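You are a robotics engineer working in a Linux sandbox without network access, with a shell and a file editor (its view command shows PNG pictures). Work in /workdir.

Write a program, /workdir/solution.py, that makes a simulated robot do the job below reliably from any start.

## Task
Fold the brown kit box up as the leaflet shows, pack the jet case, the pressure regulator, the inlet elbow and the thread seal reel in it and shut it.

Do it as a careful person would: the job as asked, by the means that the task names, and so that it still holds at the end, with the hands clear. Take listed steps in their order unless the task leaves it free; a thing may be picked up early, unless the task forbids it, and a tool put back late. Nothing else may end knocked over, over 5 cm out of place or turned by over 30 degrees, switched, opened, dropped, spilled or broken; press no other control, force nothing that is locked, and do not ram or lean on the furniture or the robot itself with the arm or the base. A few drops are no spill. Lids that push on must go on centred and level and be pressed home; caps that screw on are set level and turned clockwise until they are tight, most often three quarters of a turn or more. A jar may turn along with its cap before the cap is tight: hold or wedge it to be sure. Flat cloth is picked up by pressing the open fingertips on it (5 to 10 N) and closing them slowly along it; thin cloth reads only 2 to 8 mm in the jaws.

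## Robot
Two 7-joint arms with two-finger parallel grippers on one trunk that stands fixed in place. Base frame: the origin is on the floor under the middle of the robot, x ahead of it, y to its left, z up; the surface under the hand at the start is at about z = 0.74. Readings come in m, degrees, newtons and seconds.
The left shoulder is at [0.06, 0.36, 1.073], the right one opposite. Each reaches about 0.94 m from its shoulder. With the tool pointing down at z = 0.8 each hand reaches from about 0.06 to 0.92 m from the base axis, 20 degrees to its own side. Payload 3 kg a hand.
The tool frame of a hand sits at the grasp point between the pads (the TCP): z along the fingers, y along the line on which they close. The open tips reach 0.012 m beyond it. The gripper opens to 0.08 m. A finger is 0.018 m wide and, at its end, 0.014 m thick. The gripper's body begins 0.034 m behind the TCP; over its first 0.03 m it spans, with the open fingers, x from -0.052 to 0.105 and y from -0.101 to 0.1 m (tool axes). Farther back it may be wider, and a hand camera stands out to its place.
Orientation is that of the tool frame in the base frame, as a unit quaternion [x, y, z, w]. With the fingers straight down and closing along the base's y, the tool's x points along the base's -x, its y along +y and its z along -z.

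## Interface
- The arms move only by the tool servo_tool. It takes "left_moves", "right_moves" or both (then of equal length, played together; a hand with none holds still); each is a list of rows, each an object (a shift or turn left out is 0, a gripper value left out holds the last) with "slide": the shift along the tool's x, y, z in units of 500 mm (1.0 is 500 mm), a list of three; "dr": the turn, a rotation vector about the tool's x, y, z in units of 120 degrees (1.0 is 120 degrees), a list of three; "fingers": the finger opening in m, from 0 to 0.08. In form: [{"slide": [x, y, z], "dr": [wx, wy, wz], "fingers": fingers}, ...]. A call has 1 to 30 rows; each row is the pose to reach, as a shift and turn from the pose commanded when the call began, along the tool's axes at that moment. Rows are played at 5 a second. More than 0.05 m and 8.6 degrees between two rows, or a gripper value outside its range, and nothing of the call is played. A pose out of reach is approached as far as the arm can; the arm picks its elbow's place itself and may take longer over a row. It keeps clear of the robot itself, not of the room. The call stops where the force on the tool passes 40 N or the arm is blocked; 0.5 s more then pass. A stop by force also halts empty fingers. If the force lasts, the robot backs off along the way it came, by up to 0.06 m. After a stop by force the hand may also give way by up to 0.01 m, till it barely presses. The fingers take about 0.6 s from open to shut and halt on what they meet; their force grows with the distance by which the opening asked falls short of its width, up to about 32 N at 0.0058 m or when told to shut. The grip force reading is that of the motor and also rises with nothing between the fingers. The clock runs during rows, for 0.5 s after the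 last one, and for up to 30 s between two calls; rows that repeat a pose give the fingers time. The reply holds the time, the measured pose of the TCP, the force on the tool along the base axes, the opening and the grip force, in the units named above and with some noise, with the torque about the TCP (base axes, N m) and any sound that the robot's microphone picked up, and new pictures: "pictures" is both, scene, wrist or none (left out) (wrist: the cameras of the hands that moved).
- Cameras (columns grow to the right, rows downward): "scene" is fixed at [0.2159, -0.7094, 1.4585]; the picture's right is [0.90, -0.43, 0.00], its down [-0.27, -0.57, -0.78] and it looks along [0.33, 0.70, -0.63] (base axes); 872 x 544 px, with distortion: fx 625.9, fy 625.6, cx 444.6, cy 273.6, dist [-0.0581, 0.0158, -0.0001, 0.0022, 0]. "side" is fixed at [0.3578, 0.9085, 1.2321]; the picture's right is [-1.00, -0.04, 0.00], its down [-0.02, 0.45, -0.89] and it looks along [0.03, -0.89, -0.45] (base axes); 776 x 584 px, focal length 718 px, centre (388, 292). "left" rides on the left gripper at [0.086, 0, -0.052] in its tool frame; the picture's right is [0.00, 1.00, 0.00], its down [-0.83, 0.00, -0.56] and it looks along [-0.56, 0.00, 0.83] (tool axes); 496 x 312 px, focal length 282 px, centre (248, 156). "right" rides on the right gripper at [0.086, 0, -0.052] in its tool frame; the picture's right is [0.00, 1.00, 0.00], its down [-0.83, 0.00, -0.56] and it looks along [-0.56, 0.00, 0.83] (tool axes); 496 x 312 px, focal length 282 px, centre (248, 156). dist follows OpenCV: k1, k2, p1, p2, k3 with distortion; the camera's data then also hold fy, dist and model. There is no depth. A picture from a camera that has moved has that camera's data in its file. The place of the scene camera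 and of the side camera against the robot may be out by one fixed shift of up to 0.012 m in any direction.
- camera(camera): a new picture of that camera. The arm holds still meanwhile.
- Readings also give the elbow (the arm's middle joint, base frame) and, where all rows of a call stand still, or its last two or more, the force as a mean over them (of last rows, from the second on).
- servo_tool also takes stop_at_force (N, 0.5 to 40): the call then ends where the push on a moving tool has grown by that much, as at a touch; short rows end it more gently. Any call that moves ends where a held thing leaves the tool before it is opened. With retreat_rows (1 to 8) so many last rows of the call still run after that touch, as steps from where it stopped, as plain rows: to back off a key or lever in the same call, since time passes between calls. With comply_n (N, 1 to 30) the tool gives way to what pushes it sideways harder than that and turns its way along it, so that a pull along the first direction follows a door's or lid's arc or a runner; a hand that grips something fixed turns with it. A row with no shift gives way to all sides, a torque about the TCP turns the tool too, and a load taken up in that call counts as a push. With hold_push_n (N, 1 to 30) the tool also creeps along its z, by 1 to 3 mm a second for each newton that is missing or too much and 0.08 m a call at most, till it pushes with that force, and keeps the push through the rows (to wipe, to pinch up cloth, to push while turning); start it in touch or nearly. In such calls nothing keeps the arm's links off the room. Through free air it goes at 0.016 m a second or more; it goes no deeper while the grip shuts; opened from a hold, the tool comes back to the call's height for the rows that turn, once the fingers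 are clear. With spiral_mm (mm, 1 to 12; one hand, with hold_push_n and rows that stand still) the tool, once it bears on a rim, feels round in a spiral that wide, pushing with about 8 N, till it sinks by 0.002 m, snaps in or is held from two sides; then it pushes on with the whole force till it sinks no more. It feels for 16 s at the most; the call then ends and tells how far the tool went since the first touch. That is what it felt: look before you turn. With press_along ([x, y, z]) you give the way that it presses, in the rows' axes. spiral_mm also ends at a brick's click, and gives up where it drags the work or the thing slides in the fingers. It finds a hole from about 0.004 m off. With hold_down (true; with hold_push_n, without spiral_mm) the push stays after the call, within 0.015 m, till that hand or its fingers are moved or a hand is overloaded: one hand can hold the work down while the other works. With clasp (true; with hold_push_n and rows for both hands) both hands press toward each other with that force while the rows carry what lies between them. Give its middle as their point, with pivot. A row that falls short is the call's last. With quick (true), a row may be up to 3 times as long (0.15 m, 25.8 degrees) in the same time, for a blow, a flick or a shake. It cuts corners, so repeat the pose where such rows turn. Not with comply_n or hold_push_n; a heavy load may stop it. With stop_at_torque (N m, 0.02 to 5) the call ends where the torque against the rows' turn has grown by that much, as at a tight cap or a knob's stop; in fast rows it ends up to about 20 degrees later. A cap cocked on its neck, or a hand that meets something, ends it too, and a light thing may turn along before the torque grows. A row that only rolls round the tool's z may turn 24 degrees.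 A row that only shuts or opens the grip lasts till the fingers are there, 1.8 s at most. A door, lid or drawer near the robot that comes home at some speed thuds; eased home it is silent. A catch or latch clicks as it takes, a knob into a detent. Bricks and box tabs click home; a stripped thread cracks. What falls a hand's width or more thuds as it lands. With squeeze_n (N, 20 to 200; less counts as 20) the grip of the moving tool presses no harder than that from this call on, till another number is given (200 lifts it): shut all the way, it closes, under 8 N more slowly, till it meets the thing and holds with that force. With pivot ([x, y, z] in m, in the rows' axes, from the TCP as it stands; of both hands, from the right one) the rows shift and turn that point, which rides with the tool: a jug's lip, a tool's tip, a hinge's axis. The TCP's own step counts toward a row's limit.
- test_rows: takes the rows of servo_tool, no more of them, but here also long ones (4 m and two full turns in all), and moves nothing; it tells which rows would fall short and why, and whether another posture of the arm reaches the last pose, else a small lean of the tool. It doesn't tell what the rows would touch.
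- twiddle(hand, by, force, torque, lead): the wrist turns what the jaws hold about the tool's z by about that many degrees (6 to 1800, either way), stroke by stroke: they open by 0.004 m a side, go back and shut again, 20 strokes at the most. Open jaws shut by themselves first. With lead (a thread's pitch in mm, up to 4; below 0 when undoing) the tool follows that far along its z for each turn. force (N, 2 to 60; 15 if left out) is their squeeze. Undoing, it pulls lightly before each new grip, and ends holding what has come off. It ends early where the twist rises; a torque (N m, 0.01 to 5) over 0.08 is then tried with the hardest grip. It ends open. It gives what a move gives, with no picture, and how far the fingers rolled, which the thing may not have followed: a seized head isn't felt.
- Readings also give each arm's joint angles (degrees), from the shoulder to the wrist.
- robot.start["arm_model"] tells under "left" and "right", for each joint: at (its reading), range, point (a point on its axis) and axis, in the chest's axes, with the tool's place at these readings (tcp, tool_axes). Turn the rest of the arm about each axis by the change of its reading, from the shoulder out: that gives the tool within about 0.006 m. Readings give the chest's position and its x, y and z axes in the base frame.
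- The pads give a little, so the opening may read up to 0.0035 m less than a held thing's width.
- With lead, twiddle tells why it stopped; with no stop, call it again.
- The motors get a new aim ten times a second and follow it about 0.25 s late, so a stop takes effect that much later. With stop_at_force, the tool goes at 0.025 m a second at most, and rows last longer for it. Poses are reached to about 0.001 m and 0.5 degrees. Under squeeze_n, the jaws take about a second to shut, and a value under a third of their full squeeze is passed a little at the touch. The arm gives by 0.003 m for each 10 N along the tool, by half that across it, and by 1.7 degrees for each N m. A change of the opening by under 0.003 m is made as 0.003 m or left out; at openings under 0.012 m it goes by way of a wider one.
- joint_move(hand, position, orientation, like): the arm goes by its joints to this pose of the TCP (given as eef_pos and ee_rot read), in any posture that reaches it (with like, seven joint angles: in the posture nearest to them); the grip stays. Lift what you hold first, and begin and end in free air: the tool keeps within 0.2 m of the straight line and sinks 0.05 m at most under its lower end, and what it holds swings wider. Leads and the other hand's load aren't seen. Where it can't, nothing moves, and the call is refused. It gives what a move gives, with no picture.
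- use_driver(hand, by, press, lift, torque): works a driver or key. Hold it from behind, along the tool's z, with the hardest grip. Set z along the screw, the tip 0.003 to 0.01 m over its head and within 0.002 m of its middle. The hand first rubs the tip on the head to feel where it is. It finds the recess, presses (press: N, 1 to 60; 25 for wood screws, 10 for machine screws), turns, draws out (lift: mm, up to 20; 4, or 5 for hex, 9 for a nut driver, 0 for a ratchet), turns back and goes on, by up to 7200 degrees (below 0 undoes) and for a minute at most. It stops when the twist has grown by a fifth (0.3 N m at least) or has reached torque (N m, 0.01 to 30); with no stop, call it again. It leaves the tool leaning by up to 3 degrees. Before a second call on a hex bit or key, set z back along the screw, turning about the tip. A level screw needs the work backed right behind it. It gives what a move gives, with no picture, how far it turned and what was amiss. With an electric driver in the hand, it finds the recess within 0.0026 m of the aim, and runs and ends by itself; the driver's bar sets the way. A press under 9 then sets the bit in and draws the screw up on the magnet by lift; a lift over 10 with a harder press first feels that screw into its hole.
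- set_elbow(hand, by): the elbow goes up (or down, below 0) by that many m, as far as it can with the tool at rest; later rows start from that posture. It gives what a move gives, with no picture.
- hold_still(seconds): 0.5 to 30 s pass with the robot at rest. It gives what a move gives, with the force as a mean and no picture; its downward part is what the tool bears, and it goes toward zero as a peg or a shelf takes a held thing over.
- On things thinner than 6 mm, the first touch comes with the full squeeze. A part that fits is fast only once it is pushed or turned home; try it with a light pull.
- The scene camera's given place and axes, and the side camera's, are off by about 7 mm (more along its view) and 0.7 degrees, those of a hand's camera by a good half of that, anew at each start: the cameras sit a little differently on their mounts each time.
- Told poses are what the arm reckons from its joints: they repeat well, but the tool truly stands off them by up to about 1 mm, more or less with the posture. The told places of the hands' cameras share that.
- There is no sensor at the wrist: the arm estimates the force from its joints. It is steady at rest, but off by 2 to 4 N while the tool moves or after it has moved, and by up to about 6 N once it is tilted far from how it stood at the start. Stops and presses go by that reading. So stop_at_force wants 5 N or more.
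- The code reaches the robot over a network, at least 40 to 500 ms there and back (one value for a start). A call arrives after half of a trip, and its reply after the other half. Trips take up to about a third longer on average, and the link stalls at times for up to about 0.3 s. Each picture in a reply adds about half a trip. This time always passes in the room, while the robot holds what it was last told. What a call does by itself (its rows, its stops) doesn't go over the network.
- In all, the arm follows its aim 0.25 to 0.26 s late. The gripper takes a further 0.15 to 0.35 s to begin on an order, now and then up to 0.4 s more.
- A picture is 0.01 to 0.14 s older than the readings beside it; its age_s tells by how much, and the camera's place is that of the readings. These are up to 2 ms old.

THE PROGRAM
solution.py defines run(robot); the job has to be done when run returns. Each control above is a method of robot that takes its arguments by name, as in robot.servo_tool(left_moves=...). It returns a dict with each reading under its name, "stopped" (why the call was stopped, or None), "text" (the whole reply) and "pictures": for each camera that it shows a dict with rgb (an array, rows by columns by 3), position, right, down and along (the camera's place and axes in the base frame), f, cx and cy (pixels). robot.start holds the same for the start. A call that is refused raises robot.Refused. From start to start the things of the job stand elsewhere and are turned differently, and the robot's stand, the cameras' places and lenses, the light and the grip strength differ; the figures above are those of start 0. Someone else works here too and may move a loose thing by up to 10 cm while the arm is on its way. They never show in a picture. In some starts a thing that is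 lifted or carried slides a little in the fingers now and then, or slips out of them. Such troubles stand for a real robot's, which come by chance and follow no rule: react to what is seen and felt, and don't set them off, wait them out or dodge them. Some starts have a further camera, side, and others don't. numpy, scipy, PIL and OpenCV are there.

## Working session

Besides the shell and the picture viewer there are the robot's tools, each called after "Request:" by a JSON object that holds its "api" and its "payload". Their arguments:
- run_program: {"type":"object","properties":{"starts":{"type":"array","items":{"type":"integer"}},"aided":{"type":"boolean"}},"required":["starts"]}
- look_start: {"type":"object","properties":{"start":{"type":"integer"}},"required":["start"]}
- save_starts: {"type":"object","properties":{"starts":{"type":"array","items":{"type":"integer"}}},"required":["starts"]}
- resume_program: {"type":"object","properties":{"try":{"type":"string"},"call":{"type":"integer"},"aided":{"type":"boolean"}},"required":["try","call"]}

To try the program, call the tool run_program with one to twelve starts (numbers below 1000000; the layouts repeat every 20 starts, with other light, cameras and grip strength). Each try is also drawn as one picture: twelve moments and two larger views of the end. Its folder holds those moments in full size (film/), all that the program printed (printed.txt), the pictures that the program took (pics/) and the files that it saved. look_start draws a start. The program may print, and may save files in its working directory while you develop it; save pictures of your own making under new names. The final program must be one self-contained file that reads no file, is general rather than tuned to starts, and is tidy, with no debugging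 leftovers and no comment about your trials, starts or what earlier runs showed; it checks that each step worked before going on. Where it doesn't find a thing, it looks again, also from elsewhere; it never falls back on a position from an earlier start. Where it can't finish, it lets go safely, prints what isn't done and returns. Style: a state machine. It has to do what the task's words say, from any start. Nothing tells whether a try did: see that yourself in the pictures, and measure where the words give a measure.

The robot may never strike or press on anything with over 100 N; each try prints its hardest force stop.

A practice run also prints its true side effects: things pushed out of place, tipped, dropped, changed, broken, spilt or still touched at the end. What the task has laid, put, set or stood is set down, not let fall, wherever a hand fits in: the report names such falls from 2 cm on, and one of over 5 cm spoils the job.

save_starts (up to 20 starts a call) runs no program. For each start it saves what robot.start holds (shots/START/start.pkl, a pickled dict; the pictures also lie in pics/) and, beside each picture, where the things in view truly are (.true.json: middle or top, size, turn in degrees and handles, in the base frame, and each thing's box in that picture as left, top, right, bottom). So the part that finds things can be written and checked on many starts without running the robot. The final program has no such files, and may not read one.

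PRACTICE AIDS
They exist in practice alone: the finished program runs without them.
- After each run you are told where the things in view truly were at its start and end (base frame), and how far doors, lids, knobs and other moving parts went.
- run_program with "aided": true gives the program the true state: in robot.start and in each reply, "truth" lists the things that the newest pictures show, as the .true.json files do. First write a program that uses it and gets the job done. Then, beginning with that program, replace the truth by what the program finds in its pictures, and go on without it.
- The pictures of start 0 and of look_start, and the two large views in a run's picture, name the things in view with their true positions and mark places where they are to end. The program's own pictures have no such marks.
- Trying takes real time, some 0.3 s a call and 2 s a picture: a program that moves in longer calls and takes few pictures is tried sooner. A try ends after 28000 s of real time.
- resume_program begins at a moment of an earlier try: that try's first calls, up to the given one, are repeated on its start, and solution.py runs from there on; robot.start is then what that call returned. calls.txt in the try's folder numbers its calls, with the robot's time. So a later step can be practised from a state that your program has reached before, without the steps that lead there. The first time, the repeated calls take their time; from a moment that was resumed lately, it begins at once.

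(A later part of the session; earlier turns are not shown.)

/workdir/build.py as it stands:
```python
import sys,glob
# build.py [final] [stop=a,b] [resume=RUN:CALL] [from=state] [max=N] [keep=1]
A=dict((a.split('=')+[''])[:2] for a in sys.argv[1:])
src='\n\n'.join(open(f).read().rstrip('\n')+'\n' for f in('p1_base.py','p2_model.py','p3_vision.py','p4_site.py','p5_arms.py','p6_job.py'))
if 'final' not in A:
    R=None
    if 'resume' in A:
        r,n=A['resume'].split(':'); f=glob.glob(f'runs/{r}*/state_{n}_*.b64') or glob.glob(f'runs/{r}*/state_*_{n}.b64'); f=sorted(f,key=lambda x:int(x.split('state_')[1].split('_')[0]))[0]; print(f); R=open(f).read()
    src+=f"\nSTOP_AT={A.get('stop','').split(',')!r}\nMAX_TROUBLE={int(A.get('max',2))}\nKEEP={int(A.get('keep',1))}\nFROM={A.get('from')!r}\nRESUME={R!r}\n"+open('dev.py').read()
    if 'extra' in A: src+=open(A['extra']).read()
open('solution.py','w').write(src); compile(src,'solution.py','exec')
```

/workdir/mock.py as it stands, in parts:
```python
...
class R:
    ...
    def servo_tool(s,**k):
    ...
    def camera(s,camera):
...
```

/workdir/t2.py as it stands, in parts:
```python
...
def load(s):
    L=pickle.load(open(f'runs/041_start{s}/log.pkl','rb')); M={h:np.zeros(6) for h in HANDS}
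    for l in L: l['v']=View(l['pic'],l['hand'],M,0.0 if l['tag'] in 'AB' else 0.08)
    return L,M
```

```bash
cd /workdir && ls runs | head -60 | tr '\n' ' '; for r in 019 020 021 022 023 024; do echo "== $r"; cut -c1-200 runs/${r}_*/printed.txt | head -32; done
```

```text
002_start6 003_start6 004_start13 005_start13 006_start13 007_start9 008_start13 009_start13 010_start13 011_start13 012_start13 013_start13 014_start13 015_start13 016_start13 017_start13 018_start13 019_start13 020_start13 021_start13 022_start13 023_start13 024_start13 025_start13 026_start13 027_start13 028_start13 029_start13 030_start13 031_start13 032_start13 033_start13 034_start13 035_start13 036_start13 037_start13 038_start13 039_start13 040_start13 041_start0 041_start1 041_start11 041_start15 041_start18 041_start3 041_start4 041_start8 042_start12 043_start0 043_start11 043_start13 043_start19 044_start0 044_start11 044_start13 044_start19 045_start19 045_start3 045_start7 045_start9 == 019
#1 start t174 ([0.554, -0.036, 0.741], 20.0, 0) LFE=86 RFE=84 WT=1
  l err [-0.4 -0.9  8.6] 0.3 F [-3.3  1.5 22.8] w 0.0796
  r err [-0.2 -0.4  0.1] 0.2 F [ 0.8 -4.5  1.3] w 0.08
#7 lift t188 ([0.554, -0.036, 0.741], 20.0, 0) FW=24 IW=15 LBE=85 LFE=86 RBE=84 RFE=84 WT=33
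  r err [-0.2  0.   0.4] 0.1 F [ 0.3 -2.7  2.2] w 0.08
#10 push t190 ([0.554, -0.035, 0.744], 20.0, 2) BW=2 FW=21 IW=10 LBE=85 LFE=86 RBE=84 RFE=84 RS=89 WT=105
#13 rel t192 ([0.554, -0.036, 0.741], 20.0, 0) FW=6 LBE=85 RBE=84 RFE=84 WT=51
  r err [ 0.2 -0.1  0.4] 0.4 F [ 0.9 -3.7  1.5] w 0.0394
#17 v1 t197 ([0.554, -0.035, 0.747], 20.0, 4) BW=4 FW=22 IW=8 LBE=85 LFE=86 LID=1 RBE=84 RFE=84 WT=110
  r err [ 0.1 -2.6  1.5] 0.1 F [-2.2 -8.   3.3] w 0.0406
#20 v2 t199 ([0.554, -0.036, 0.741], 20.0, 0) FW=21 IW=7 LBE=85 LFE=89 LID=1 RBE=84 RFE=88 RS=90 WT=119
  r err [ 0.7 -1.2  1.2] 0.2 F [-0.4 -6.   4. ] w 0.0402
#23 v3 t200 ([0.554, -0.035, 0.741], 20.0, 0) FW=13 IW=7 LBE=85 LFE=96 LID=1 RBE=84 RFE=98 RS=90 WT=141
  r err [0.1 0.7 0.7] 0.3 F [-0.6 -1.9  3.6] w 0.0398
#26 v4 t202 ([0.554, -0.035, 0.741], 20.0, 0) FW=8 IW=7 LBE=85 LFE=92 LID=1 RBE=84 RFE=92 RS=89 WT=142
  r err [-0.3  0.5  0.6] 0.2 F [-0.4 -1.1  3.6] w 0.0339
#29 v5 t203 ([0.554, -0.035, 0.741], 20.0, 0) FW=6 IW=7 LBE=85 LFE=94 LID=1 RBE=84 RFE=94 RS=89 WT=148
  r err [-0.   1.2  1.7] 0.1 F [-0.9  0.8  6.4] w 0.0218
#32 v6 t204 ([0.554, -0.035, 0.741], 20.0, 0) FW=2 IW=7 LBE=85 LFE=96 LID=1 RBE=84 RFE=97 RS=89 WT=156
  r err [0.2 0.1 1.6] 0.2 F [-0.8  0.4  5.1] w 0.0
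#35 v7 t206 ([0.554, -0.035, 0.741], 20.0, 0) FW=4 IW=12 LBE=85 LFE=107 LID=1 RBE=84 RFE=110 RS=89 WT=158
#40 end t210 ([0.554, -0.035, 0.741], 20.0, 0) FW=8 IW=1 LBE=85 LFE=86 RBE=84 RFE=84 RS=88 WT=91
== 020
#1 start t174 ([0.554, -0.036, 0.741], 20.0, 0) LFE=86 RFE=84 WT=1
  l err [-0.9 -0.3  8.6] 0.2 F [-2.9  1.6 27.3] w 0.0796
  r err [-0.6 -1.2  0.9] 0.4 F [-2.  -3.4  3.6] w 0.08
  r err [-0.7 -2.4 -0.4] 0.3 F [ 0.7 -4.3  0. ] w 0.08
#7 l20 t186 ([0.554, -0.036, 0.742], 20.0, 1) BW=1 FW=10 IW=7 LBE=85 LFE=86 LID=1 RBE=84 RFE=84 WT=8
  r err [-0.7 -1.5  0. ] 0.4 F [-0.3 -4.8  2.7] w 0.08
#10 lift t187 ([0.554, -0.036, 0.741], 20.0, 0) FW=32 IW=12 LBE=85 LFE=86 LID=1 RBE=84 RFE=84 WT=13
  r err [-0.6 -0.3  0.7] 0.4 F [-1.3 -2.2  2.3] w 0.08
#13 push t190 ([0.554, -0.036, 0.741], 20.0, 0) FW=48 IW=13 LBE=85 LFE=86 LID=1 RBE=84 RFE=85 RS=87 WT=71
#16 rel t192 ([0.554, -0.036, 0.741], 20.0, 0) IW=3 LBE=85 LID=1 LS=82 RBE=84 RS=87 WT=34
  r err [-0.4 -0.6  0.9] 0.3 F [ 2.1 -2.5  1.8] w 0.0398
#20 v1 t198 ([0.554, -0.036, 0.741], 20.0, 0) FW=52 IW=10 LBE=85 LFE=86 LID=1 RBE=84 RFE=85 WT=77
  r err [-0.1 -0.1  0.8] 0.4 F [ 1.9 -2.7  4. ] w 0.0398
#23 v2 t200 ([0.554, -0.036, 0.741], 20.0, 0) FW=77 IW=9 LBE=85 LFE=94 LID=1 LS=82 RBE=84 RFE=88 WT=77
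  r err [-0.3 -0.8  0.8] 0.3 F [ 0.3 -4.1  5.4] w 0.0398
#26 v3 t201 ([0.554, -0.036, 0.741], 20.0, 0) FW=91 IW=9 LBE=85 LFE=102 LID=1 LS=87 RBE=84 RFE=96 RS=88 WT=76
  r err [-0.5  0.9  0.6] 0.4 F [-1.5 -1.6  5.1] w 0.0398
#29 v4 t202 ([0.554, -0.036, 0.741], 20.0, 0) FW=90 IW=15 LBE=85 LFE=92 LID=1 LS=90 RBE=84 RFE=91 WT=96
  r err [-0.7  1.3  0.9] 0.5 F [0.7 1.3 5.7] w 0.0339
#32 v5 t204 ([0.554, -0.036, 0.741], 20.0, 0) FW=89 IW=38 LBE=85 LFE=90 LID=1 LS=90 RBE=84 RFE=90 WT=99
  r err [-0.3  1.7  1.4] 0.4 F [1.1 4.6 5.4] w 0.0226
#35 v6 t205 ([0.554, -0.036, 0.741], 20.0, 0) FW=90 IW=59 LBE=85 LFE=90 LID=1 LS=90 RBE=84 RFE=90 WT=100
  r err [0.1 4.  5.5] 1.2 F [-5.   7.1 14.1] w 0.0168
#38 v7 t206 ([0.554, -0.036, 0.741], 20.0, 0) FW=89 IW=77 LBE=85 LFE=90 LID=1 LS=90 RBE=84 RFE=90 WT=88
#43 end t210 ([0.554, -0.036, 0.741], 20.0, 0) FW=50 IW=45 LBE=85 LFE=87 LS=90 RBE=84 RFE=87 WT=54
== 021
#1 start t174 ([0.554, -0.036, 0.741], 20.0, 0) LFE=86 RFE=84 WT=1
  l err [-0.  -0.4  8.6] 0.3 F [-3.1  1.4 23.6] w 0.0796
  r err [-0.3 -1.4  0.9] 0.3 F [-2.5 -4.2  5.7] w 0.08
  r err [-0.7 -2.   0.1] 0.3 F [ 1.4 -4.2  3.1] w 0.08
#8 lift t187 ([0.554, -0.036, 0.741], 20.0, 0) FW=33 IW=12 LBE=85 LFE=86 RBE=84 RFE=84 WT=13
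  r err [-0.8 -0.5  0.5] 0.4 F [ 0.6 -1.6  4.2] w 0.08
#10 push t190 ([0.554, -0.036, 0.741], 20.0, 0) FW=47 IW=14 LBE=85 LFE=86 RBE=84 RFE=85 RS=87 WT=72
#12 rel t192 ([0.554, -0.036, 0.741], 20.0, 0) IW=3 LBE=85 LS=82 RBE=84 RS=87 WT=34
  r err [-0.3  1.6  1.4] 0.8 F [-0.4  2.8  4.5] w 0.0246
#15 v6 t200 ([0.554, -0.036, 0.741], 20.0, 0) FW=90 IW=55 LBE=85 LFE=91 LID=1 LS=90 RBE=84 RFE=91 WT=100
  r err [-0.3  1.1  1.5] 1.2 F [-3.   1.   5.3] w 0.0109
#19 v7 t203 ([0.554, -0.036, 0.741], 20.0, 0) FW=90 IW=102 LBE=85 LFE=90 LS=90 RBE=84 RFE=90 WT=72
#23 end t208 ([0.554, -0.036, 0.741], 20.0, 0) FW=50 IW=54 LBE=85 LFE=87 RBE=84 RFE=88 RS=90 WT=51
== 022
#1 start t200 ([0.554, -0.036, 0.741], 20.0, 0) FW=90 IW=55 LBE=85 LFE=91 LID=1 LS=90 RBE=84 RFE=91 WT=100
  r err [ 0.3 -1.   2.8] 0.4 F [-1.4  1.1 11.4] w 0.0074
#6 low t204 ([0.555, -0.036, 0.741], 20.0, 0) FW=90 IW=108 LBE=85 LFE=90 LID=1 LS=90 RBE=84 RFE=90 WT=72
29.3
  r err [0.3 2.9 2.7] 0.3 F [-1.9  8.9 10.5] w 0.0074
#10 pull t206 ([0.555, -0.036, 0.741], 20.0, 0) FW=90 IW=108 LBE=85 LFE=90 LID=1 LS=90 RBE=84 RFE=90 WT=72
29.3
  r err [0.2 6.  2.8] 0.3 F [-2.2 14.6 10.9] w 0.0074
#14 pull2 t209 ([0.555, -0.037, 0.741], 20.0, 0) FW=90 IW=108 LBE=85 LFE=90 LID=1 LS=90 RBE=84 RFE=90 WT=73
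29.2
  r err [ 0.3 -1.8  2.7] 0.3 F [-1.5 -0.6  8.7] w 0.0074
#18 back t212 ([0.555, -0.037, 0.741], 20.0, 0) FW=90 IW=107 LBE=85 LFE=90 LID=1 LS=90 RBE=84 RFE=90 WT=73
28.4
  r err [ 0.4 -1.7  6.6] 0.4 F [-6.1 -1.3 18.6] w 0.0074
#22 down t215 ([0.555, -0.037, 0.741], 20.0, 0) FW=90 IW=107 LBE=85 LFE=90 LID=1 LS=90 RBE=84 RFE=90 WT=74
29.1
#27 end t219 ([0.554, -0.036, 0.741], 20.0, 0) FW=90 IW=107 LBE=85 LFE=90 LS=90 RBE=84 RFE=90 WT=71
== 023
#1 start t200 ([0.554, -0.036, 0.741], 20.0, 0) FW=90 IW=55 LBE=85 LID=1 LS=90 RBE=84 RS=90 WT=100
   txt ["right joints allow a turn about the tool's z of: [140.0, -250.0]"] ['stopped', 'text', 'clock', "right joints allow a turn about the tool's z of", 'chest position', 'chest axes', 'truth', 'pi
   txt [] ['stopped', 'text', 'clock', 'chest position', 'chest axes', 'truth', 'pictures']
   txt ["right joints allow a turn about the tool's z of: [140.0, -250.0]"] ['stopped', 'text', 'clock', "right joints allow a turn about the tool's z of", 'chest position', 'chest axes', 'truth', 'pi
#9 end t214 ([0.554, -0.036, 0.741], 20.0, 0) FW=90 IW=107 LBE=85 LS=89 RBE=84 RFE=90 RS=89 WT=71
#11 end t215 ([0.554, -0.036, 0.741], 20.0, 0) FW=90 IW=107 LBE=85 LFE=90 LS=89 RBE=84 RS=89 WT=71
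#13 end t216 ([0.554, -0.036, 0.741], 20.0, 0) FW=90 IW=107 LBE=85 LS=89 RBE=84 RS=89 WT=71
== 024
  r err [ 0.2 -0.9  2.6] 0.1 F [-2.   0.8 10.4] w 0.0074
#5 low t204 ([0.555, -0.036, 0.741], 20.0, 0) FW=90 IW=108 LBE=85 LID=1 LS=90 RBE=84 RS=90 WT=72
  r err [0.3 1.3 1.7] 0.5 F [-2.4  4.4  9. ] w 0.0082
#9 tilt t206 ([0.555, -0.036, 0.741], 20.0, 0) FW=90 IW=103 LBE=85 LID=1 LS=90 RBE=84 RS=90 WT=77
  TXT ['heard: click, click']
  r err [0.3 2.6 0.8] 0.8 F [1.2 8.1 3.4] w 0.0097
#13 tilt2 t209 ([0.555, -0.036, 0.741], 20.0, 0) FW=90 IW=98 LBE=85 LID=1 LS=90 RBE=84 RS=90 WT=83
  r err [0.4 2.5 5.7] 0.6 F [-5.7  7.3 17.5] w 0.0097
#17 down t212 ([0.555, -0.036, 0.741], 20.0, 0) FW=90 IW=98 LBE=85 LID=1 LS=90 RBE=84 RS=90 WT=83
#20 end t215 ([0.555, -0.036, 0.741], 20.0, 0) FW=90 IW=97 LBE=85 LID=1 LS=90 RBE=84 RS=90 WT=82
  r err [ 0.2 -1.1  9.4] 0.4 F [-13.    1.2  26.5] w 0.0
#23 press t221 ([0.555, -0.036, 0.741], 20.0, 0) FW=90 IW=92 LBE=85 LID=1 LS=90 RBE=84 RS=90 WT=88
#25 end t222 ([0.555, -0.036, 0.741], 20.0, 0) FW=89 IW=91 LBE=85 LID=1 LS=90 RBE=84 WT=88
```

```bash
cd /workdir && grep -E '^      #.* r |STATE' runs/045_start7/log.txt | sed -n '22,62p' | cut -c1-130; python3 - <<'E'
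import pickle
s=pickle.load(open('shots/7/start.pkl','rb')) 
for h in('left','right'): print(h,[j['range'] for j in s['arm_model'][h]['joints']] if 'joints' in s['arm_model'][h] else s['arm_model'][h])
E
cat ik.py | head -60
```

```text
      #32 t53 j r [172.9 346.4 300.3] F[-2.4 -1.3  1. ] w47.5 q[-8, -19, 0, 144, 0, 55, -8]
#42 t69 STATE clear
#42 t69 STATE near_side
      #43 t73 s r [-20.2 279.7 171.9] F[ 0.4 -0.9  0.7] w79.6 q[-28, -50, 58, 174, 54, 53, -60]
      #49 t86 s r [-50.9 149.2 132.3] F[-1.1  0.2  1. ] w79.6 q[-33, -31, 81, 161, 56, 38, -71]
      #51 t89 s r [-114.8  -27.8   26.1] F[-2.2  0.1  1.6] w79.6 q[-65, -46, 127, 132, 68, 37, -59]
      #52 t96 s r [-87.  -27.6  69.9] F[-0.7 -0.9  0.9] w79.6 q[-63, -43, 120, 133, 62, 40, -59]
      #53 t97 s r [-114.   -27.1   70.5] F[-0.9 -0.1  1.1] w79.6 q[-59, -42, 119, 135, 62, 39, -56]
      #54 t99 s r [-51.  149.8 132. ] F[-2.5 -0.9  0.1] w79.6 q[-33, -30, 80, 161, 54, 38, -70]
      #56 t102 s r [-114.   -27.7   26.4] F[-1.9 -1.3  0.9] w79.6 q[-66, -46, 128, 132, 67, 36, -59]
      #57 t109 s r [-87.3 -26.6  70. ] F[-0.7 -1.1  0.3] w79.6 q[-64, -42, 120, 133, 61, 39, -58]
      #58 t110 s r [-114.9  -27.3   70.6] F[0.1 0.5 0.2] w79.6 q[-60, -41, 120, 135, 61, 38, -56]
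      #59 t112 s r [-50.9 149.4 132.2] F[-2.4 -1.5  0.6] w79.6 q[-33, -29, 80, 161, 53, 36, -70]
      #61 t115 s r [-114.5  -27.3   25.9] F[-1.7 -0.8  2.5] w79.6 q[-67, -45, 128, 132, 66, 35, -60]
      #62 t122 s r [-76.9 -27.7  61.1] F[-0.5 -0.8 -0.8] w79.6 q[-67, -43, 122, 132, 62, 39, -60]
      #63 t123 s r [-114.7  -26.7   70.1] F[-0.1  0.4  1.3] w79.6 q[-60, -41, 120, 135, 60, 38, -56]
      #64 t125 s r [-50.9 150.1 132.2] F[-0.7 -0.7  0.4] w79.6 q[-32, -28, 79, 162, 52, 36, -69]
      #66 t128 s r [-108.9  -27.9   31.8] F[-3.2 -0.4  1.3] w79.6 q[-68, -43, 129, 132, 64, 35, -59]
      #67 t131 s r [-57.5 -27.7  54.6] F[-5.3 -1.6  1.7] w80.1 q[-72, -43, 125, 131, 61, 38, -62]
      #68 t133 s r [-25.3 -28.1  37.2] F[-11.5   0.1  16.5] w80.1 q[-79, -46, 128, 127, 63, 39, -67]
      #69 t134 s r [-22.8 -28.2  33.7] F[-15.6   2.6  20.5] w80.1 q[-80, -46, 129, 126, 64, 39, -68]
      #70 t135 s r [-21.7 -28.   32.2] F[-15.   4.  23.] w80.1 q[-81, -47, 129, 126, 64, 39, -68]
      #72 t139 s r [-82.  -27.1  84.8] F[-1.4 -0.2 -0.8] w79.6 q[-64, -39, 119, 134, 57, 39, -57]
      #73 t141 s r [-51.6 149.7 131.5] F[-1.1 -1.3  1.5] w79.6 q[-32, -27, 79, 162, 51, 35, -69]
#74 t141 STATE shift
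      #75 t147 s r [-27.9 245.4 161.2] F[-2.4 -1.8 -0.5] w79.6 q[-25, -41, 60, 171, 53, 46, -62]
      #76 t149 s r [-21.  279.7 172. ] F[-2.1 -2.2 -0.6] w79.6 q[-26, -47, 56, 174, 52, 50, -59]
      #80 t156 s r [-97.5  24.7  36.9] F[-1.5 -0.1  2.1] w49.5 q[-68, -38, 127, 140, 67, 32, -66]
      #81 t158 s r [-97.7  24.6  37.1] F[-1.9  0.2  2.3] w2.2 q[-67, -38, 127, 140, 67, 32, -66]
      #82 t160 s r [-97.   24.4  37.3] F[-2.5  0.2  0.6] w2.2 q[-75, -43, 130, 129, 61, 36, -81]
      #83 t161 s r [-97.1  24.3  37.3] F[-2.3  0.1  0.8] w40.3 q[-75, -43, 130, 129, 61, 36, -81]
#83 t161 STATE shift
      #84 t164 s r [-20.4 279.7 172.2] F[-1.6 -1.3  1.3] w80.1 q[-63, -28, 84, 148, 43, 43, -73]
#86 t164 STATE far_side
      #87 t167 s r [-20.3 279.5 172.2] F[-1.7 -1.4  0.9] w80.1 q[-62, -29, 84, 148, 44, 44, -74]
      #93 t180 s r [ 49.1 149.5 132.5] F[-1.4  0.4 -0.1] w80.1 q[-91, -34, 120, 126, 44, 44, -91]
      #95 t184 s r [113.7 -27.4  27.5] F[ 0.1 -1.2  0.9] w80.1 q[-123, -54, 158, 87, 26, 46, -66]
      #96 t190 s r [ 86.2 -27.8  70.8] F[-1.3 -2.3  0.1] w80.1 q[-109, -50, 144, 94, 38, 50, -72]
      #97 t192 s r [113.4 -26.3  69.8] F[-2.8 -1.1  1.2] w80.1 q[-115, -52, 148, 88, 34, 52, -70]
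      #99 t194 s r [113.4 -26.2  69.9] F[-2.6 -1.2  1.3] w80.1 q[-115, -52, 148, 88, 34, 52, -70]
      #100 t195 s r [112.6 -26.4  85.5] F[-1.4 -0.6  0.9] w80.1 q[-112, -52, 144, 88, 36, 54, -71]
left {'at': [15.52, 13.58, 3.69, 107.11, -1.01, 59.34, 19.64], 'range': [[-164.0, 164.0], [-99.0, 99.0], [-164.0, 164.0], [6.0, 174.0], [-164.0, 164.0], [-33.0, 179.0], [-209.0, 119.0]], 'point': [[0.06, 0.36, 0.0], [0.06, 0.36, 0.0], [0.1315, 0.3401, 0.3072], [0.2072, 0.3136, 0.2878], [0.5584, 0.19, 0.163], [0.5584, 0.19, 0.163], [0.6413, 0.1604, 0.056]], 'axis': [[0.0, 0.0, -1.0], [0.2676, 0.9635, 0.0], [-0.2263, 0.0628, -0.972], [0.3273, 0.9448, -0.0151], [-0.8103, 0.2888, 0.5099], [0.3358, 0.9419, 0.0001], [-0.0001, -0.0001, 1.0]], 'slides': [False, False, False, False, False, False, False], 'tcp': [0.6414, 0.1604, -0.044], 'tool_axes': [[-1.0, -0.0002, -0.0001], [-0.0002, 1.0, 0.0001], [0.0001, 0.0001, -1.0]]}
right {'at': [4.99, -8.33, 3.93, 129.62, 0.68, 58.65, 8.55], 'range': [[-164.0, 164.0], [-99.0, 99.0], [-164.0, 164.0], [6.0, 174.0], [-164.0, 164.0], [-33.0, 179.0], [-209.0, 119.0]], 'point': [[0.06, -0.36, 0.0], [0.06, -0.36, 0.0], [0.0144, -0.364, 0.3127], [0.095, -0.3513, 0.3246], [0.4617, -0.2952, 0.1956], [0.4617, -0.2952, 0.1956], [0.5489, -0.2822, 0.0886]], 'axis': [[0.0, 0.0, 1.0], [-0.087, 0.9962, 0.0], [-0.1443, -0.0126, 0.9895], [-0.1544, 0.988, -0.0099], [0.845, 0.1268, -0.5196], [-0.1483, 0.9889, 0.0002], [0.0008, 0.0004, -1.0]], 'slides': [False, False, False, False, False, False, False], 'tcp': [0.5489, -0.2821, -0.0114], 'tool_axes': [[-1.0, 0.0003, -0.0008], [0.0003, 1.0, 0.0004], [0.0008, 0.0004, -1.0]]}
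import numpy as np, cv2
from kin import fk, M, gap
from scipy.spatial.transform import Rotation as Rot
def jac(h,q):
    p,R,P,A=fk(h,q); return p,R,np.vstack([np.cross(A,p-P).T,0.3*A.T])
def step(h,q,p,R,it=4):
    q=np.array(q,float); lim=np.array(M[h]['range'])
    for _ in range(it):
        p0,R0,J=jac(h,q); e=np.r_[p-p0,0.3*Rot.from_matrix(R@R0.T).as_rotvec()]
        free=np.ones(7,bool)
        for _ in range(3):
            Jf=J*free; d=np.degrees(Jf.T@np.linalg.solve(Jf@Jf.T+1e-5*np.eye(6),e)); bad=((q+d<lim[:,0])&(d<0))|((q+d>lim[:,1])&(d>0))
            if not bad.any(): break
            free&=~bad
        q=np.clip(q+d*min(1,15/(np.abs(d).max()+1e-9)),lim[:,0],lim[:,1])
    p0,R0,J=jac(h,q)
    return q,np.linalg.norm(p-p0)+0.3*Rot.from_matrix(R@R0.T).magnitude(),np.linalg.svd(J)[1][-1]
```

View /workdir/runs/045_start7/film.png

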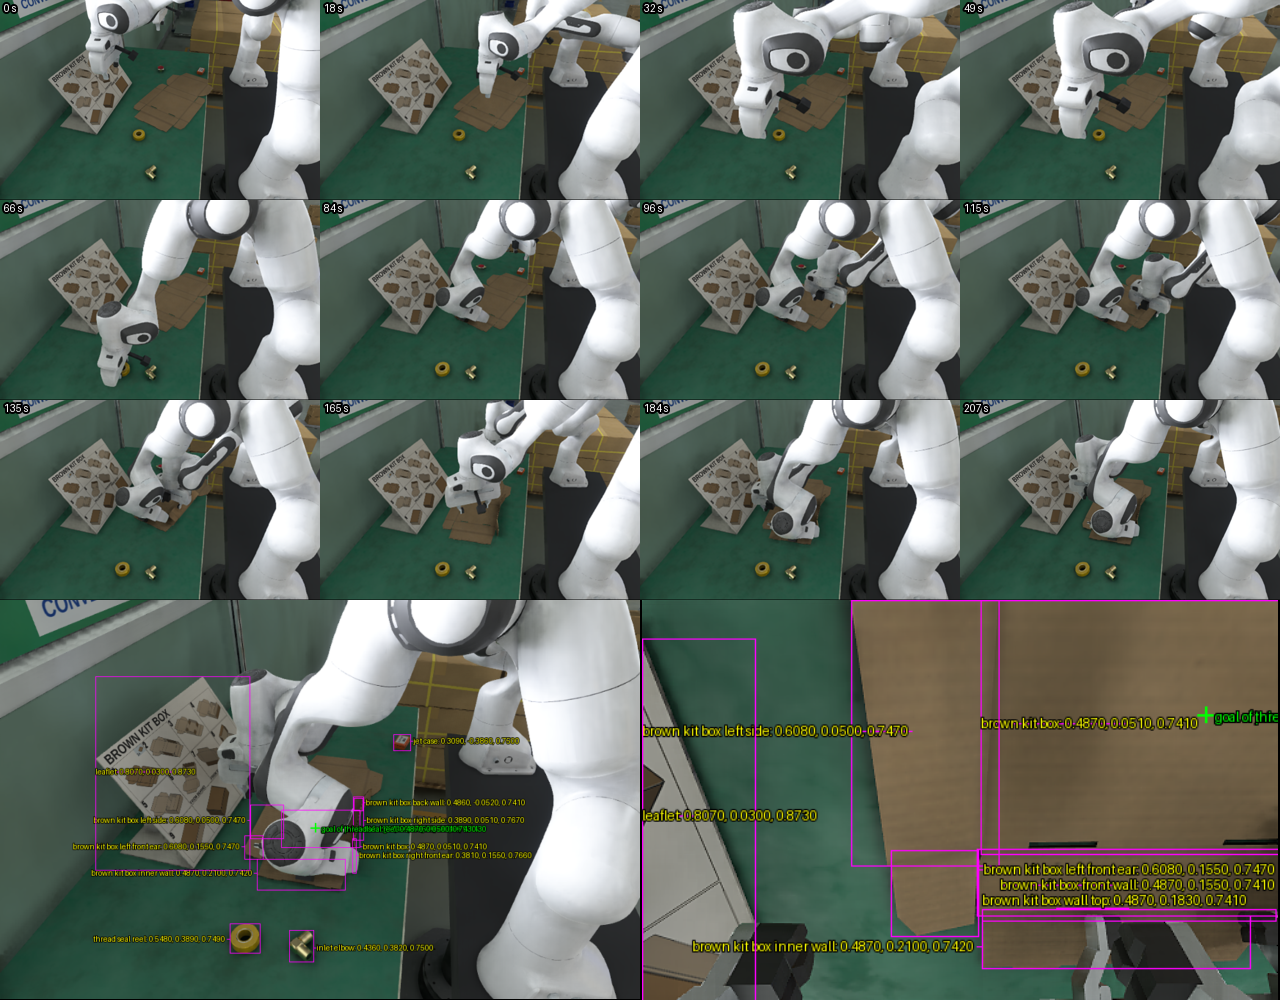

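```bash
cd /workdir
cat > tmp/x1.py <<'E'

def run(robot):
    for k in range(2):
        r=robot.set_elbow(hand='right',by=0.3)
        print(r['clock'],r['right_joint angles'],r['right_elbow'],r['right_eef_pos'],[l for l in r['text'].split('\n') if not l.startswith(('left','right_','chest'))])
    r=robot.camera(camera='scene'); print([(t['name'][14:],t.get('now')) for t in r['truth']])
    r=robot.servo_tool(right_moves=[{'slide':[0,0,-0.04]}]); print([(t['name'][14:],t.get('now')) for t in r.get('truth',[])])
E
python3 build.py extra=tmp/x1.py; nproc; cat ed.py; cat mock.py | head -70
```

```text
2
def sub(f,*pairs):
    s=open(f).read()
    for a,b in zip(pairs[::2],pairs[1::2]):
        assert s.count(a)==1,(s.count(a),a)
        s=s.replace(a,b)
    open(f,'w').write(s)
def method(f,name,new):
    import re
    s=open(f).read(); m=re.search(r'^( *)def '+name+r'\(.*?(?=^\1(def |# )|^\S|\Z)' if True else '',s,re.S|re.M)
    i=m.start(); ind=m.group(1); L=s[i:].split('\n'); n=1
    while n<len(L) and (not L[n].strip() or L[n].startswith(ind+' ')): n+=1
    while not L[n-1].strip(): n-=1
    open(f,'w').write(s[:i]+new.strip('\n')+('\n' if new.strip() else '')+'\n'.join(L[n+(0 if new.strip() else 1):]))
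# kinematic mock: catches python errors and row-limit violations only
import sys,os,pickle
os.chdir('/workdir'); from lay import truth
import ik
src=open('solution.py').read(); os.makedirs('tmp/mock',exist_ok=True); S=int(sys.argv[1]) if len(sys.argv)>1 else 13
T=truth(S); st=pickle.load(open(f'shots/{S}/start.pkl','rb')); os.chdir('tmp/mock'); exec(compile(src,'solution.py','exec'))
B=T['brown kit box']; fl=1 if abs(B['yaw'])<90 else -1; B0=Box(*B['centre'][:2],B['yaw'] if fl>0 else wrap(B['yaw']-180),fl)
P={n:[vec(*T[n]['centre'][:2]),T[n]['yaw']] for n in PARTS}; COL={'jet case':(200,90,60),'pressure regulator':(170,50,60),'inlet elbow':(170,165,110),'thread seal reel':(200,170,50)}
class R:
    class Refused(Exception): pass
    def __init__(s):
        s.start=st; s.p={h:(vec(*st[h+'_eef_pos']),Rotation.from_quat(st[h+'_ee_rot']).as_matrix()) for h in HANDS}; s.w={h:0.08 for h in HANDS}; s.t=0; s.held={}; s.pics=0; s.q={h:np.array(st[h+'_joint angles']) for h in HANDS}; s.W={}
    def rep(s):
        r={'clock':s.t,'stopped':None,'text':'heard: click, click' if min(s.w.values())<0.003 and s.p[J().front if J().box else 'left'][1][2,2]>-0.99 else '','pictures':{}}
        for h in HANDS: r.update({h+'_eef_pos':s.p[h][0],h+'_ee_rot':Rotation.from_matrix(s.p[h][1]).as_quat(),h+'_gripper_width':s.w[h],h+'_force':[0,0,20],h+'_joint angles':list(s.q[h])})
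        return r
    def joint_move(s,hand,like,**k):
        q=np.array(like,float)
        for _ in range(10): q,e,sv=ik.step(hand,q,*s.p[hand])
        s.q[hand]=q; return s.rep()
    def hold_still(s,seconds): s.t+=seconds; return s.rep()
    def servo_tool(s,**k):
        for h in HANDS:
            rows=k.get(h+'_moves')
            if not rows: continue
            assert len(rows)<=30; p0,R0=s.p[h]
            for r in rows:
                p=p0+R0@vec(*r['slide'])*0.5; A=R0@Rotation.from_rotvec(np.radians(vec(*r['dr'])*120)).as_matrix()
                assert np.linalg.norm(p-s.p[h][0])<=0.05 and np.linalg.norm(turn_between(A,s.p[h][1]))<=8.6,(r,)
                if h in s.held: P[s.held[h]][0]=p[:2]; P[s.held[h]][1]+=(np.degrees(Rotation.from_matrix(A@s.p[h][1].T).as_rotvec()))[2]
                s.p[h]=(p,A)
                if IK:
                    s.q[h],e,sv=ik.step(h,s.q[h],p,A,2); fr=[f.name for f in traceback.extract_stack()]; stt=[n for n in fr if n in STEPS][:1]
                    w=s.W.setdefault((stt[0] if stt else '',h),dict(e=0,sv=1,j3=0,gap=1,q=None)); w['e']=max(w['e'],e); w['j3']=max(w['j3'],abs(s.q[h][2]))
                    if p[2]<0.80 and sv<w['sv']: w['sv']=sv; w['q']=s.q[h].round().astype(int)
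                    if r is rows[-1]: w['gap']=min(w['gap'],min(g[0] for g in ik.gap(s.q['left'],s.q['right']) if not {'hand','flange'}&set(g[1:3])))
                if 'fingers' in r:
                    assert 0<=r['fingers']<=0.08; s.w[h]=max(r['fingers'],0.002); s.held.pop(h,0)
                    for n in P:
                        if r['fingers']==0 and np.linalg.norm(P[n][0]-p[:2])<0.02 and p[2]<0.77: s.w[h]=PARTS[n].width; s.held[h]=n
            N=len(rows)
        s.t+=N*0.2+0.8; return s.rep()
    def camera(s,camera):
        s.pics+=1; p,A=s.p[camera]; C=A@CAMERA_AXES; C=C/np.linalg.norm(C,axis=0)
        pic=dict(position=p+A@CAMERA_PLACE,right=C[:,0],down=C[:,1],along=C[:,2],f=282,cx=248,cy=156,rgb=np.zeros((312,496,3),np.uint8))
        v=View(pic,camera,{camera:np.zeros(6)},0.08); im=pic['rgb']; im[:]=(90,90,95)
        def poly(Q,c):
            Q=clip_behind(Q,v.told_place+0.02*C[:,2],C[:,2])
            if len(Q)>2: cv2.fillPoly(im,[np.int32(v.project(Q)[0]*16)],c,shift=4)
        poly(rectangle(0.28,1.0,-0.75,0.55)+Z*TABLE,(40,110,80)); poly(rectangle(0.76,0.95,-0.2,0.2)+Z*TABLE,(200,200,200))
        im[v.silhouette(J().box if J().box and J().site else B0)>0]=(150,115,80)
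        for n,(c,a) in P.items():
            for o in PARTS[n].outline: poly(o@rot(Z,a).T+vec(*c,TABLE+0.011),COL[n])
        return {'pictures':{camera:pic},'text':''}
J=lambda: _J
_re=Skills.raise_edge
def re_(self,hand,name,*a,**k):
    ck=self.check
    def c(*a,**k): self.box=self.box.but({name:34.}); ck(*a,**k)
    self.check=c; _re(self,hand,name,*a,**k); del self.check
Skills.raise_edge=re_
IK=len(sys.argv)>2
if IK: Site.work_place=lambda self,flip: Box(float(sys.argv[2]),float(sys.argv[3])*flip,0,flip)
KEEP=0; r=R(); run(r); print('time',r.t,'pics',r.pics)
for k,w in r.W.items():
    if w['q'] is not None or w['e']>0.004: print(k[0],k[1][0],'e%.0f sv%.2f j3 %.0f gap %.2f'%(w['e']*1000,w['sv'],w['j3'],w['gap']),w['q'])
if not IK: os.system("grep -v '^      #' log.txt | grep -E 'STATE|TROUBLE|Error|REFUSED' | cut -c1-200 | tr '\n' ';'")
```

Request:
{"api": "resume_program", "payload": {"try": "045_start7", "call": 50, "aided": true}}

```text
start 7: the program ran to its end; ended at 91 s after 4 calls; force stops 0; side effects: kit box front is still touched; picture: runs/046_start7/film.png
truly, at the start (base frame, m): brown kit box middle [0.445, -0.035, 0.741], turned 159.0 degrees; jet case middle [0.309, -0.386, 0.75], turned 76.0 degrees; brown kit box inside top [0.444, -0.036, 0.742], turned 159.0 degrees; pressure regulator middle [0.568, -0.369, 0.751], turned -75.0 degrees; inlet elbow middle [0.436, 0.382, 0.75], turned 148.0 degrees; thread seal reel middle [0.538, 0.215, 0.749], turned 117.0 degrees; leaflet middle [0.807, 0.03, 0.873], turned -93.0 degrees; brown kit box inner wall middle [0.503, 0.114, 0.741], turned to -0.0 degrees (shut 90.0, open 0.0); brown kit box left front ear middle [0.596, 0.018, 0.741], turned to -0.0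 degrees (shut 90.0, open 0.0); brown kit box left lid wing middle [0.474, -0.267, 0.741], turned to 0.0 degrees (shut 90.0, open 0.0); brown kit box wall top middle [0.493, 0.088, 0.741], turned to -0.0 degrees (shut 90.0, open 0.0); brown kit box left back ear middle [0.52, -0.175, 0.741], turned to 0.0 degrees (shut 90.0, open 0.0); brown kit box front wall middle [0.482, 0.062, 0.741], turned to -0.0 degrees (shut 90.0, open 0.0); brown kit box lid middle [0.371, -0.223, 0.741], turned to 0.0 degrees (shut 90.0, open 0.0); brown kit box left side middle [0.558, -0.079, 0.741], turned to 0.0 degrees (shut 90.0, open 0.0); brown kit box back wall middle [0.407, -0.131, 0.741], turned to -0.0 degrees (shut 90.0, open 0.0)
truly, at the end (base frame, m): brown kit box middle [0.445, -0.035, 0.741], turned 159.0 degrees; jet case middle [0.309, -0.386, 0.75], turned 76.0 degrees; brown kit box inside top [0.444, -0.036, 0.743], turned 159.0 degrees; pressure regulator middle [0.57, -0.39, 0.751], turned -180.0 degrees; inlet elbow middle [0.436, 0.382, 0.75], turned 148.0 degrees; thread seal reel middle [0.548, 0.389, 0.749], turned 147.0 degrees; brown kit box wall top middle [0.493, 0.088, 0.741], turned to 1.1 degrees (shut 90.0, open 0.0); brown kit box front wall middle [0.483, 0.062, 0.741], turned to -0.1 degrees (shut 90.0, open 0.0); brown kit box inner wall middle [0.503, 0.113, 0.742], turned to -0.0 degrees (shut 90.0, open 0.0); brown kit box left front ear middle [0.596, 0.018, 0.741], turned to 0.0 degrees (shut 90.0, open 0.0); brown kit box right front ear middle [0.37, 0.107, 0.741], turned to -0.0 degrees (shut 90.0, open 0.0); brown kit box left side middle [0.558, -0.079, 0.741], turned to 0.0 degrees (shut 90.0, open 0.0); brown kit box back wall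 middle [0.407, -0.131, 0.741], turned to -0.0 degrees (shut 90.0, open 0.0); brown kit box lid middle [0.371, -0.223, 0.741], turned to -0.0 degrees (shut 90.0, open 0.0); brown kit box right lid wing middle [0.266, -0.186, 0.741], turned to -0.0 degrees (shut 90.0, open 0.0); brown kit box right back ear middle [0.294, -0.086, 0.741], turned to -0.0 degrees (shut 90.0, open 0.0)
truly, parts that move: brown kit box inner wall turns from 90 (shut) to 0 (open) degrees: -0 at the start, -0 to -0 on the way, -0 at the end; brown kit box left front ear turns from 90 (shut) to 0 (open) degrees: -0 at the start, -0 to -0 on the way, 0 at the end; brown kit box left lid wing turns from 90 (shut) to 0 (open) degrees: 0 at the start, 0 to 0 on the way, 0 at the end; brown kit box wall top turns from 90 (shut) to 0 (open) degrees: -0 at the start, -0 to 1.1 on the way, 1.1 at the end; brown kit box left back ear turns from 90 (shut) to 0 (open) degrees: 0 at the start, 0 to 0 on the way, 0 at the end; brown kit box front wall turns from 90 (shut) to 0 (open) degrees: -0 at the start, -0.1 to -0 on the way, -0.1 at the end; brown kit box lid turns from 90 (shut) to 0 (open) degrees: 0 at the start, 0 to 0 on the way, -0 at the end; brown kit box left side turns from 90 (shut) to 0 (open) degrees: 0 at the start, 0 to 0 on the way, 0 at the end
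88.7 [2.3, -10.9, 37.6, 165.1, 16.7, 24.3, -44.5] [0.0628, -0.3101, 1.3961] [0.343, -0.1558, 0.8722] ['clock: 88.7', 'right hand out of reach, approached as far as the arm can: row 1']
89.7 [2.3, -10.9, 37.6, 165.1, 16.8, 24.3, -44.6] [0.0619, -0.31, 1.3958] [0.3431, -0.1557, 0.8724] ['clock: 89.7', 'right hand out of reach, approached as far as the arm can: row 1']
[('', None), ('', None), ('inside', None), ('ator', None), ('', None), ('el', None), ('wall top', 1.1), ('front wall', -0.1), ('inner wall', -0.0), ('left front ear', 0.0), ('right front ear', -0.0), ('back wall', -0.0), ('lid', -0.0), ('right lid wing', -0.0), ('right back ear', -0.0), ('left side', 0.0)]
[('', None), ('', None), ('inside', None), ('ator', None), ('', None), ('el', None), ('wall top', 1.1), ('front wall', -0.1), ('inner wall', -0.0), ('left front ear', 0.0), ('right front ear', -0.0), ('left side', 0.0), ('back wall', -0.0), ('lid', -0.0), ('right lid wing', -0.0), ('right back ear', -0.0)]
```

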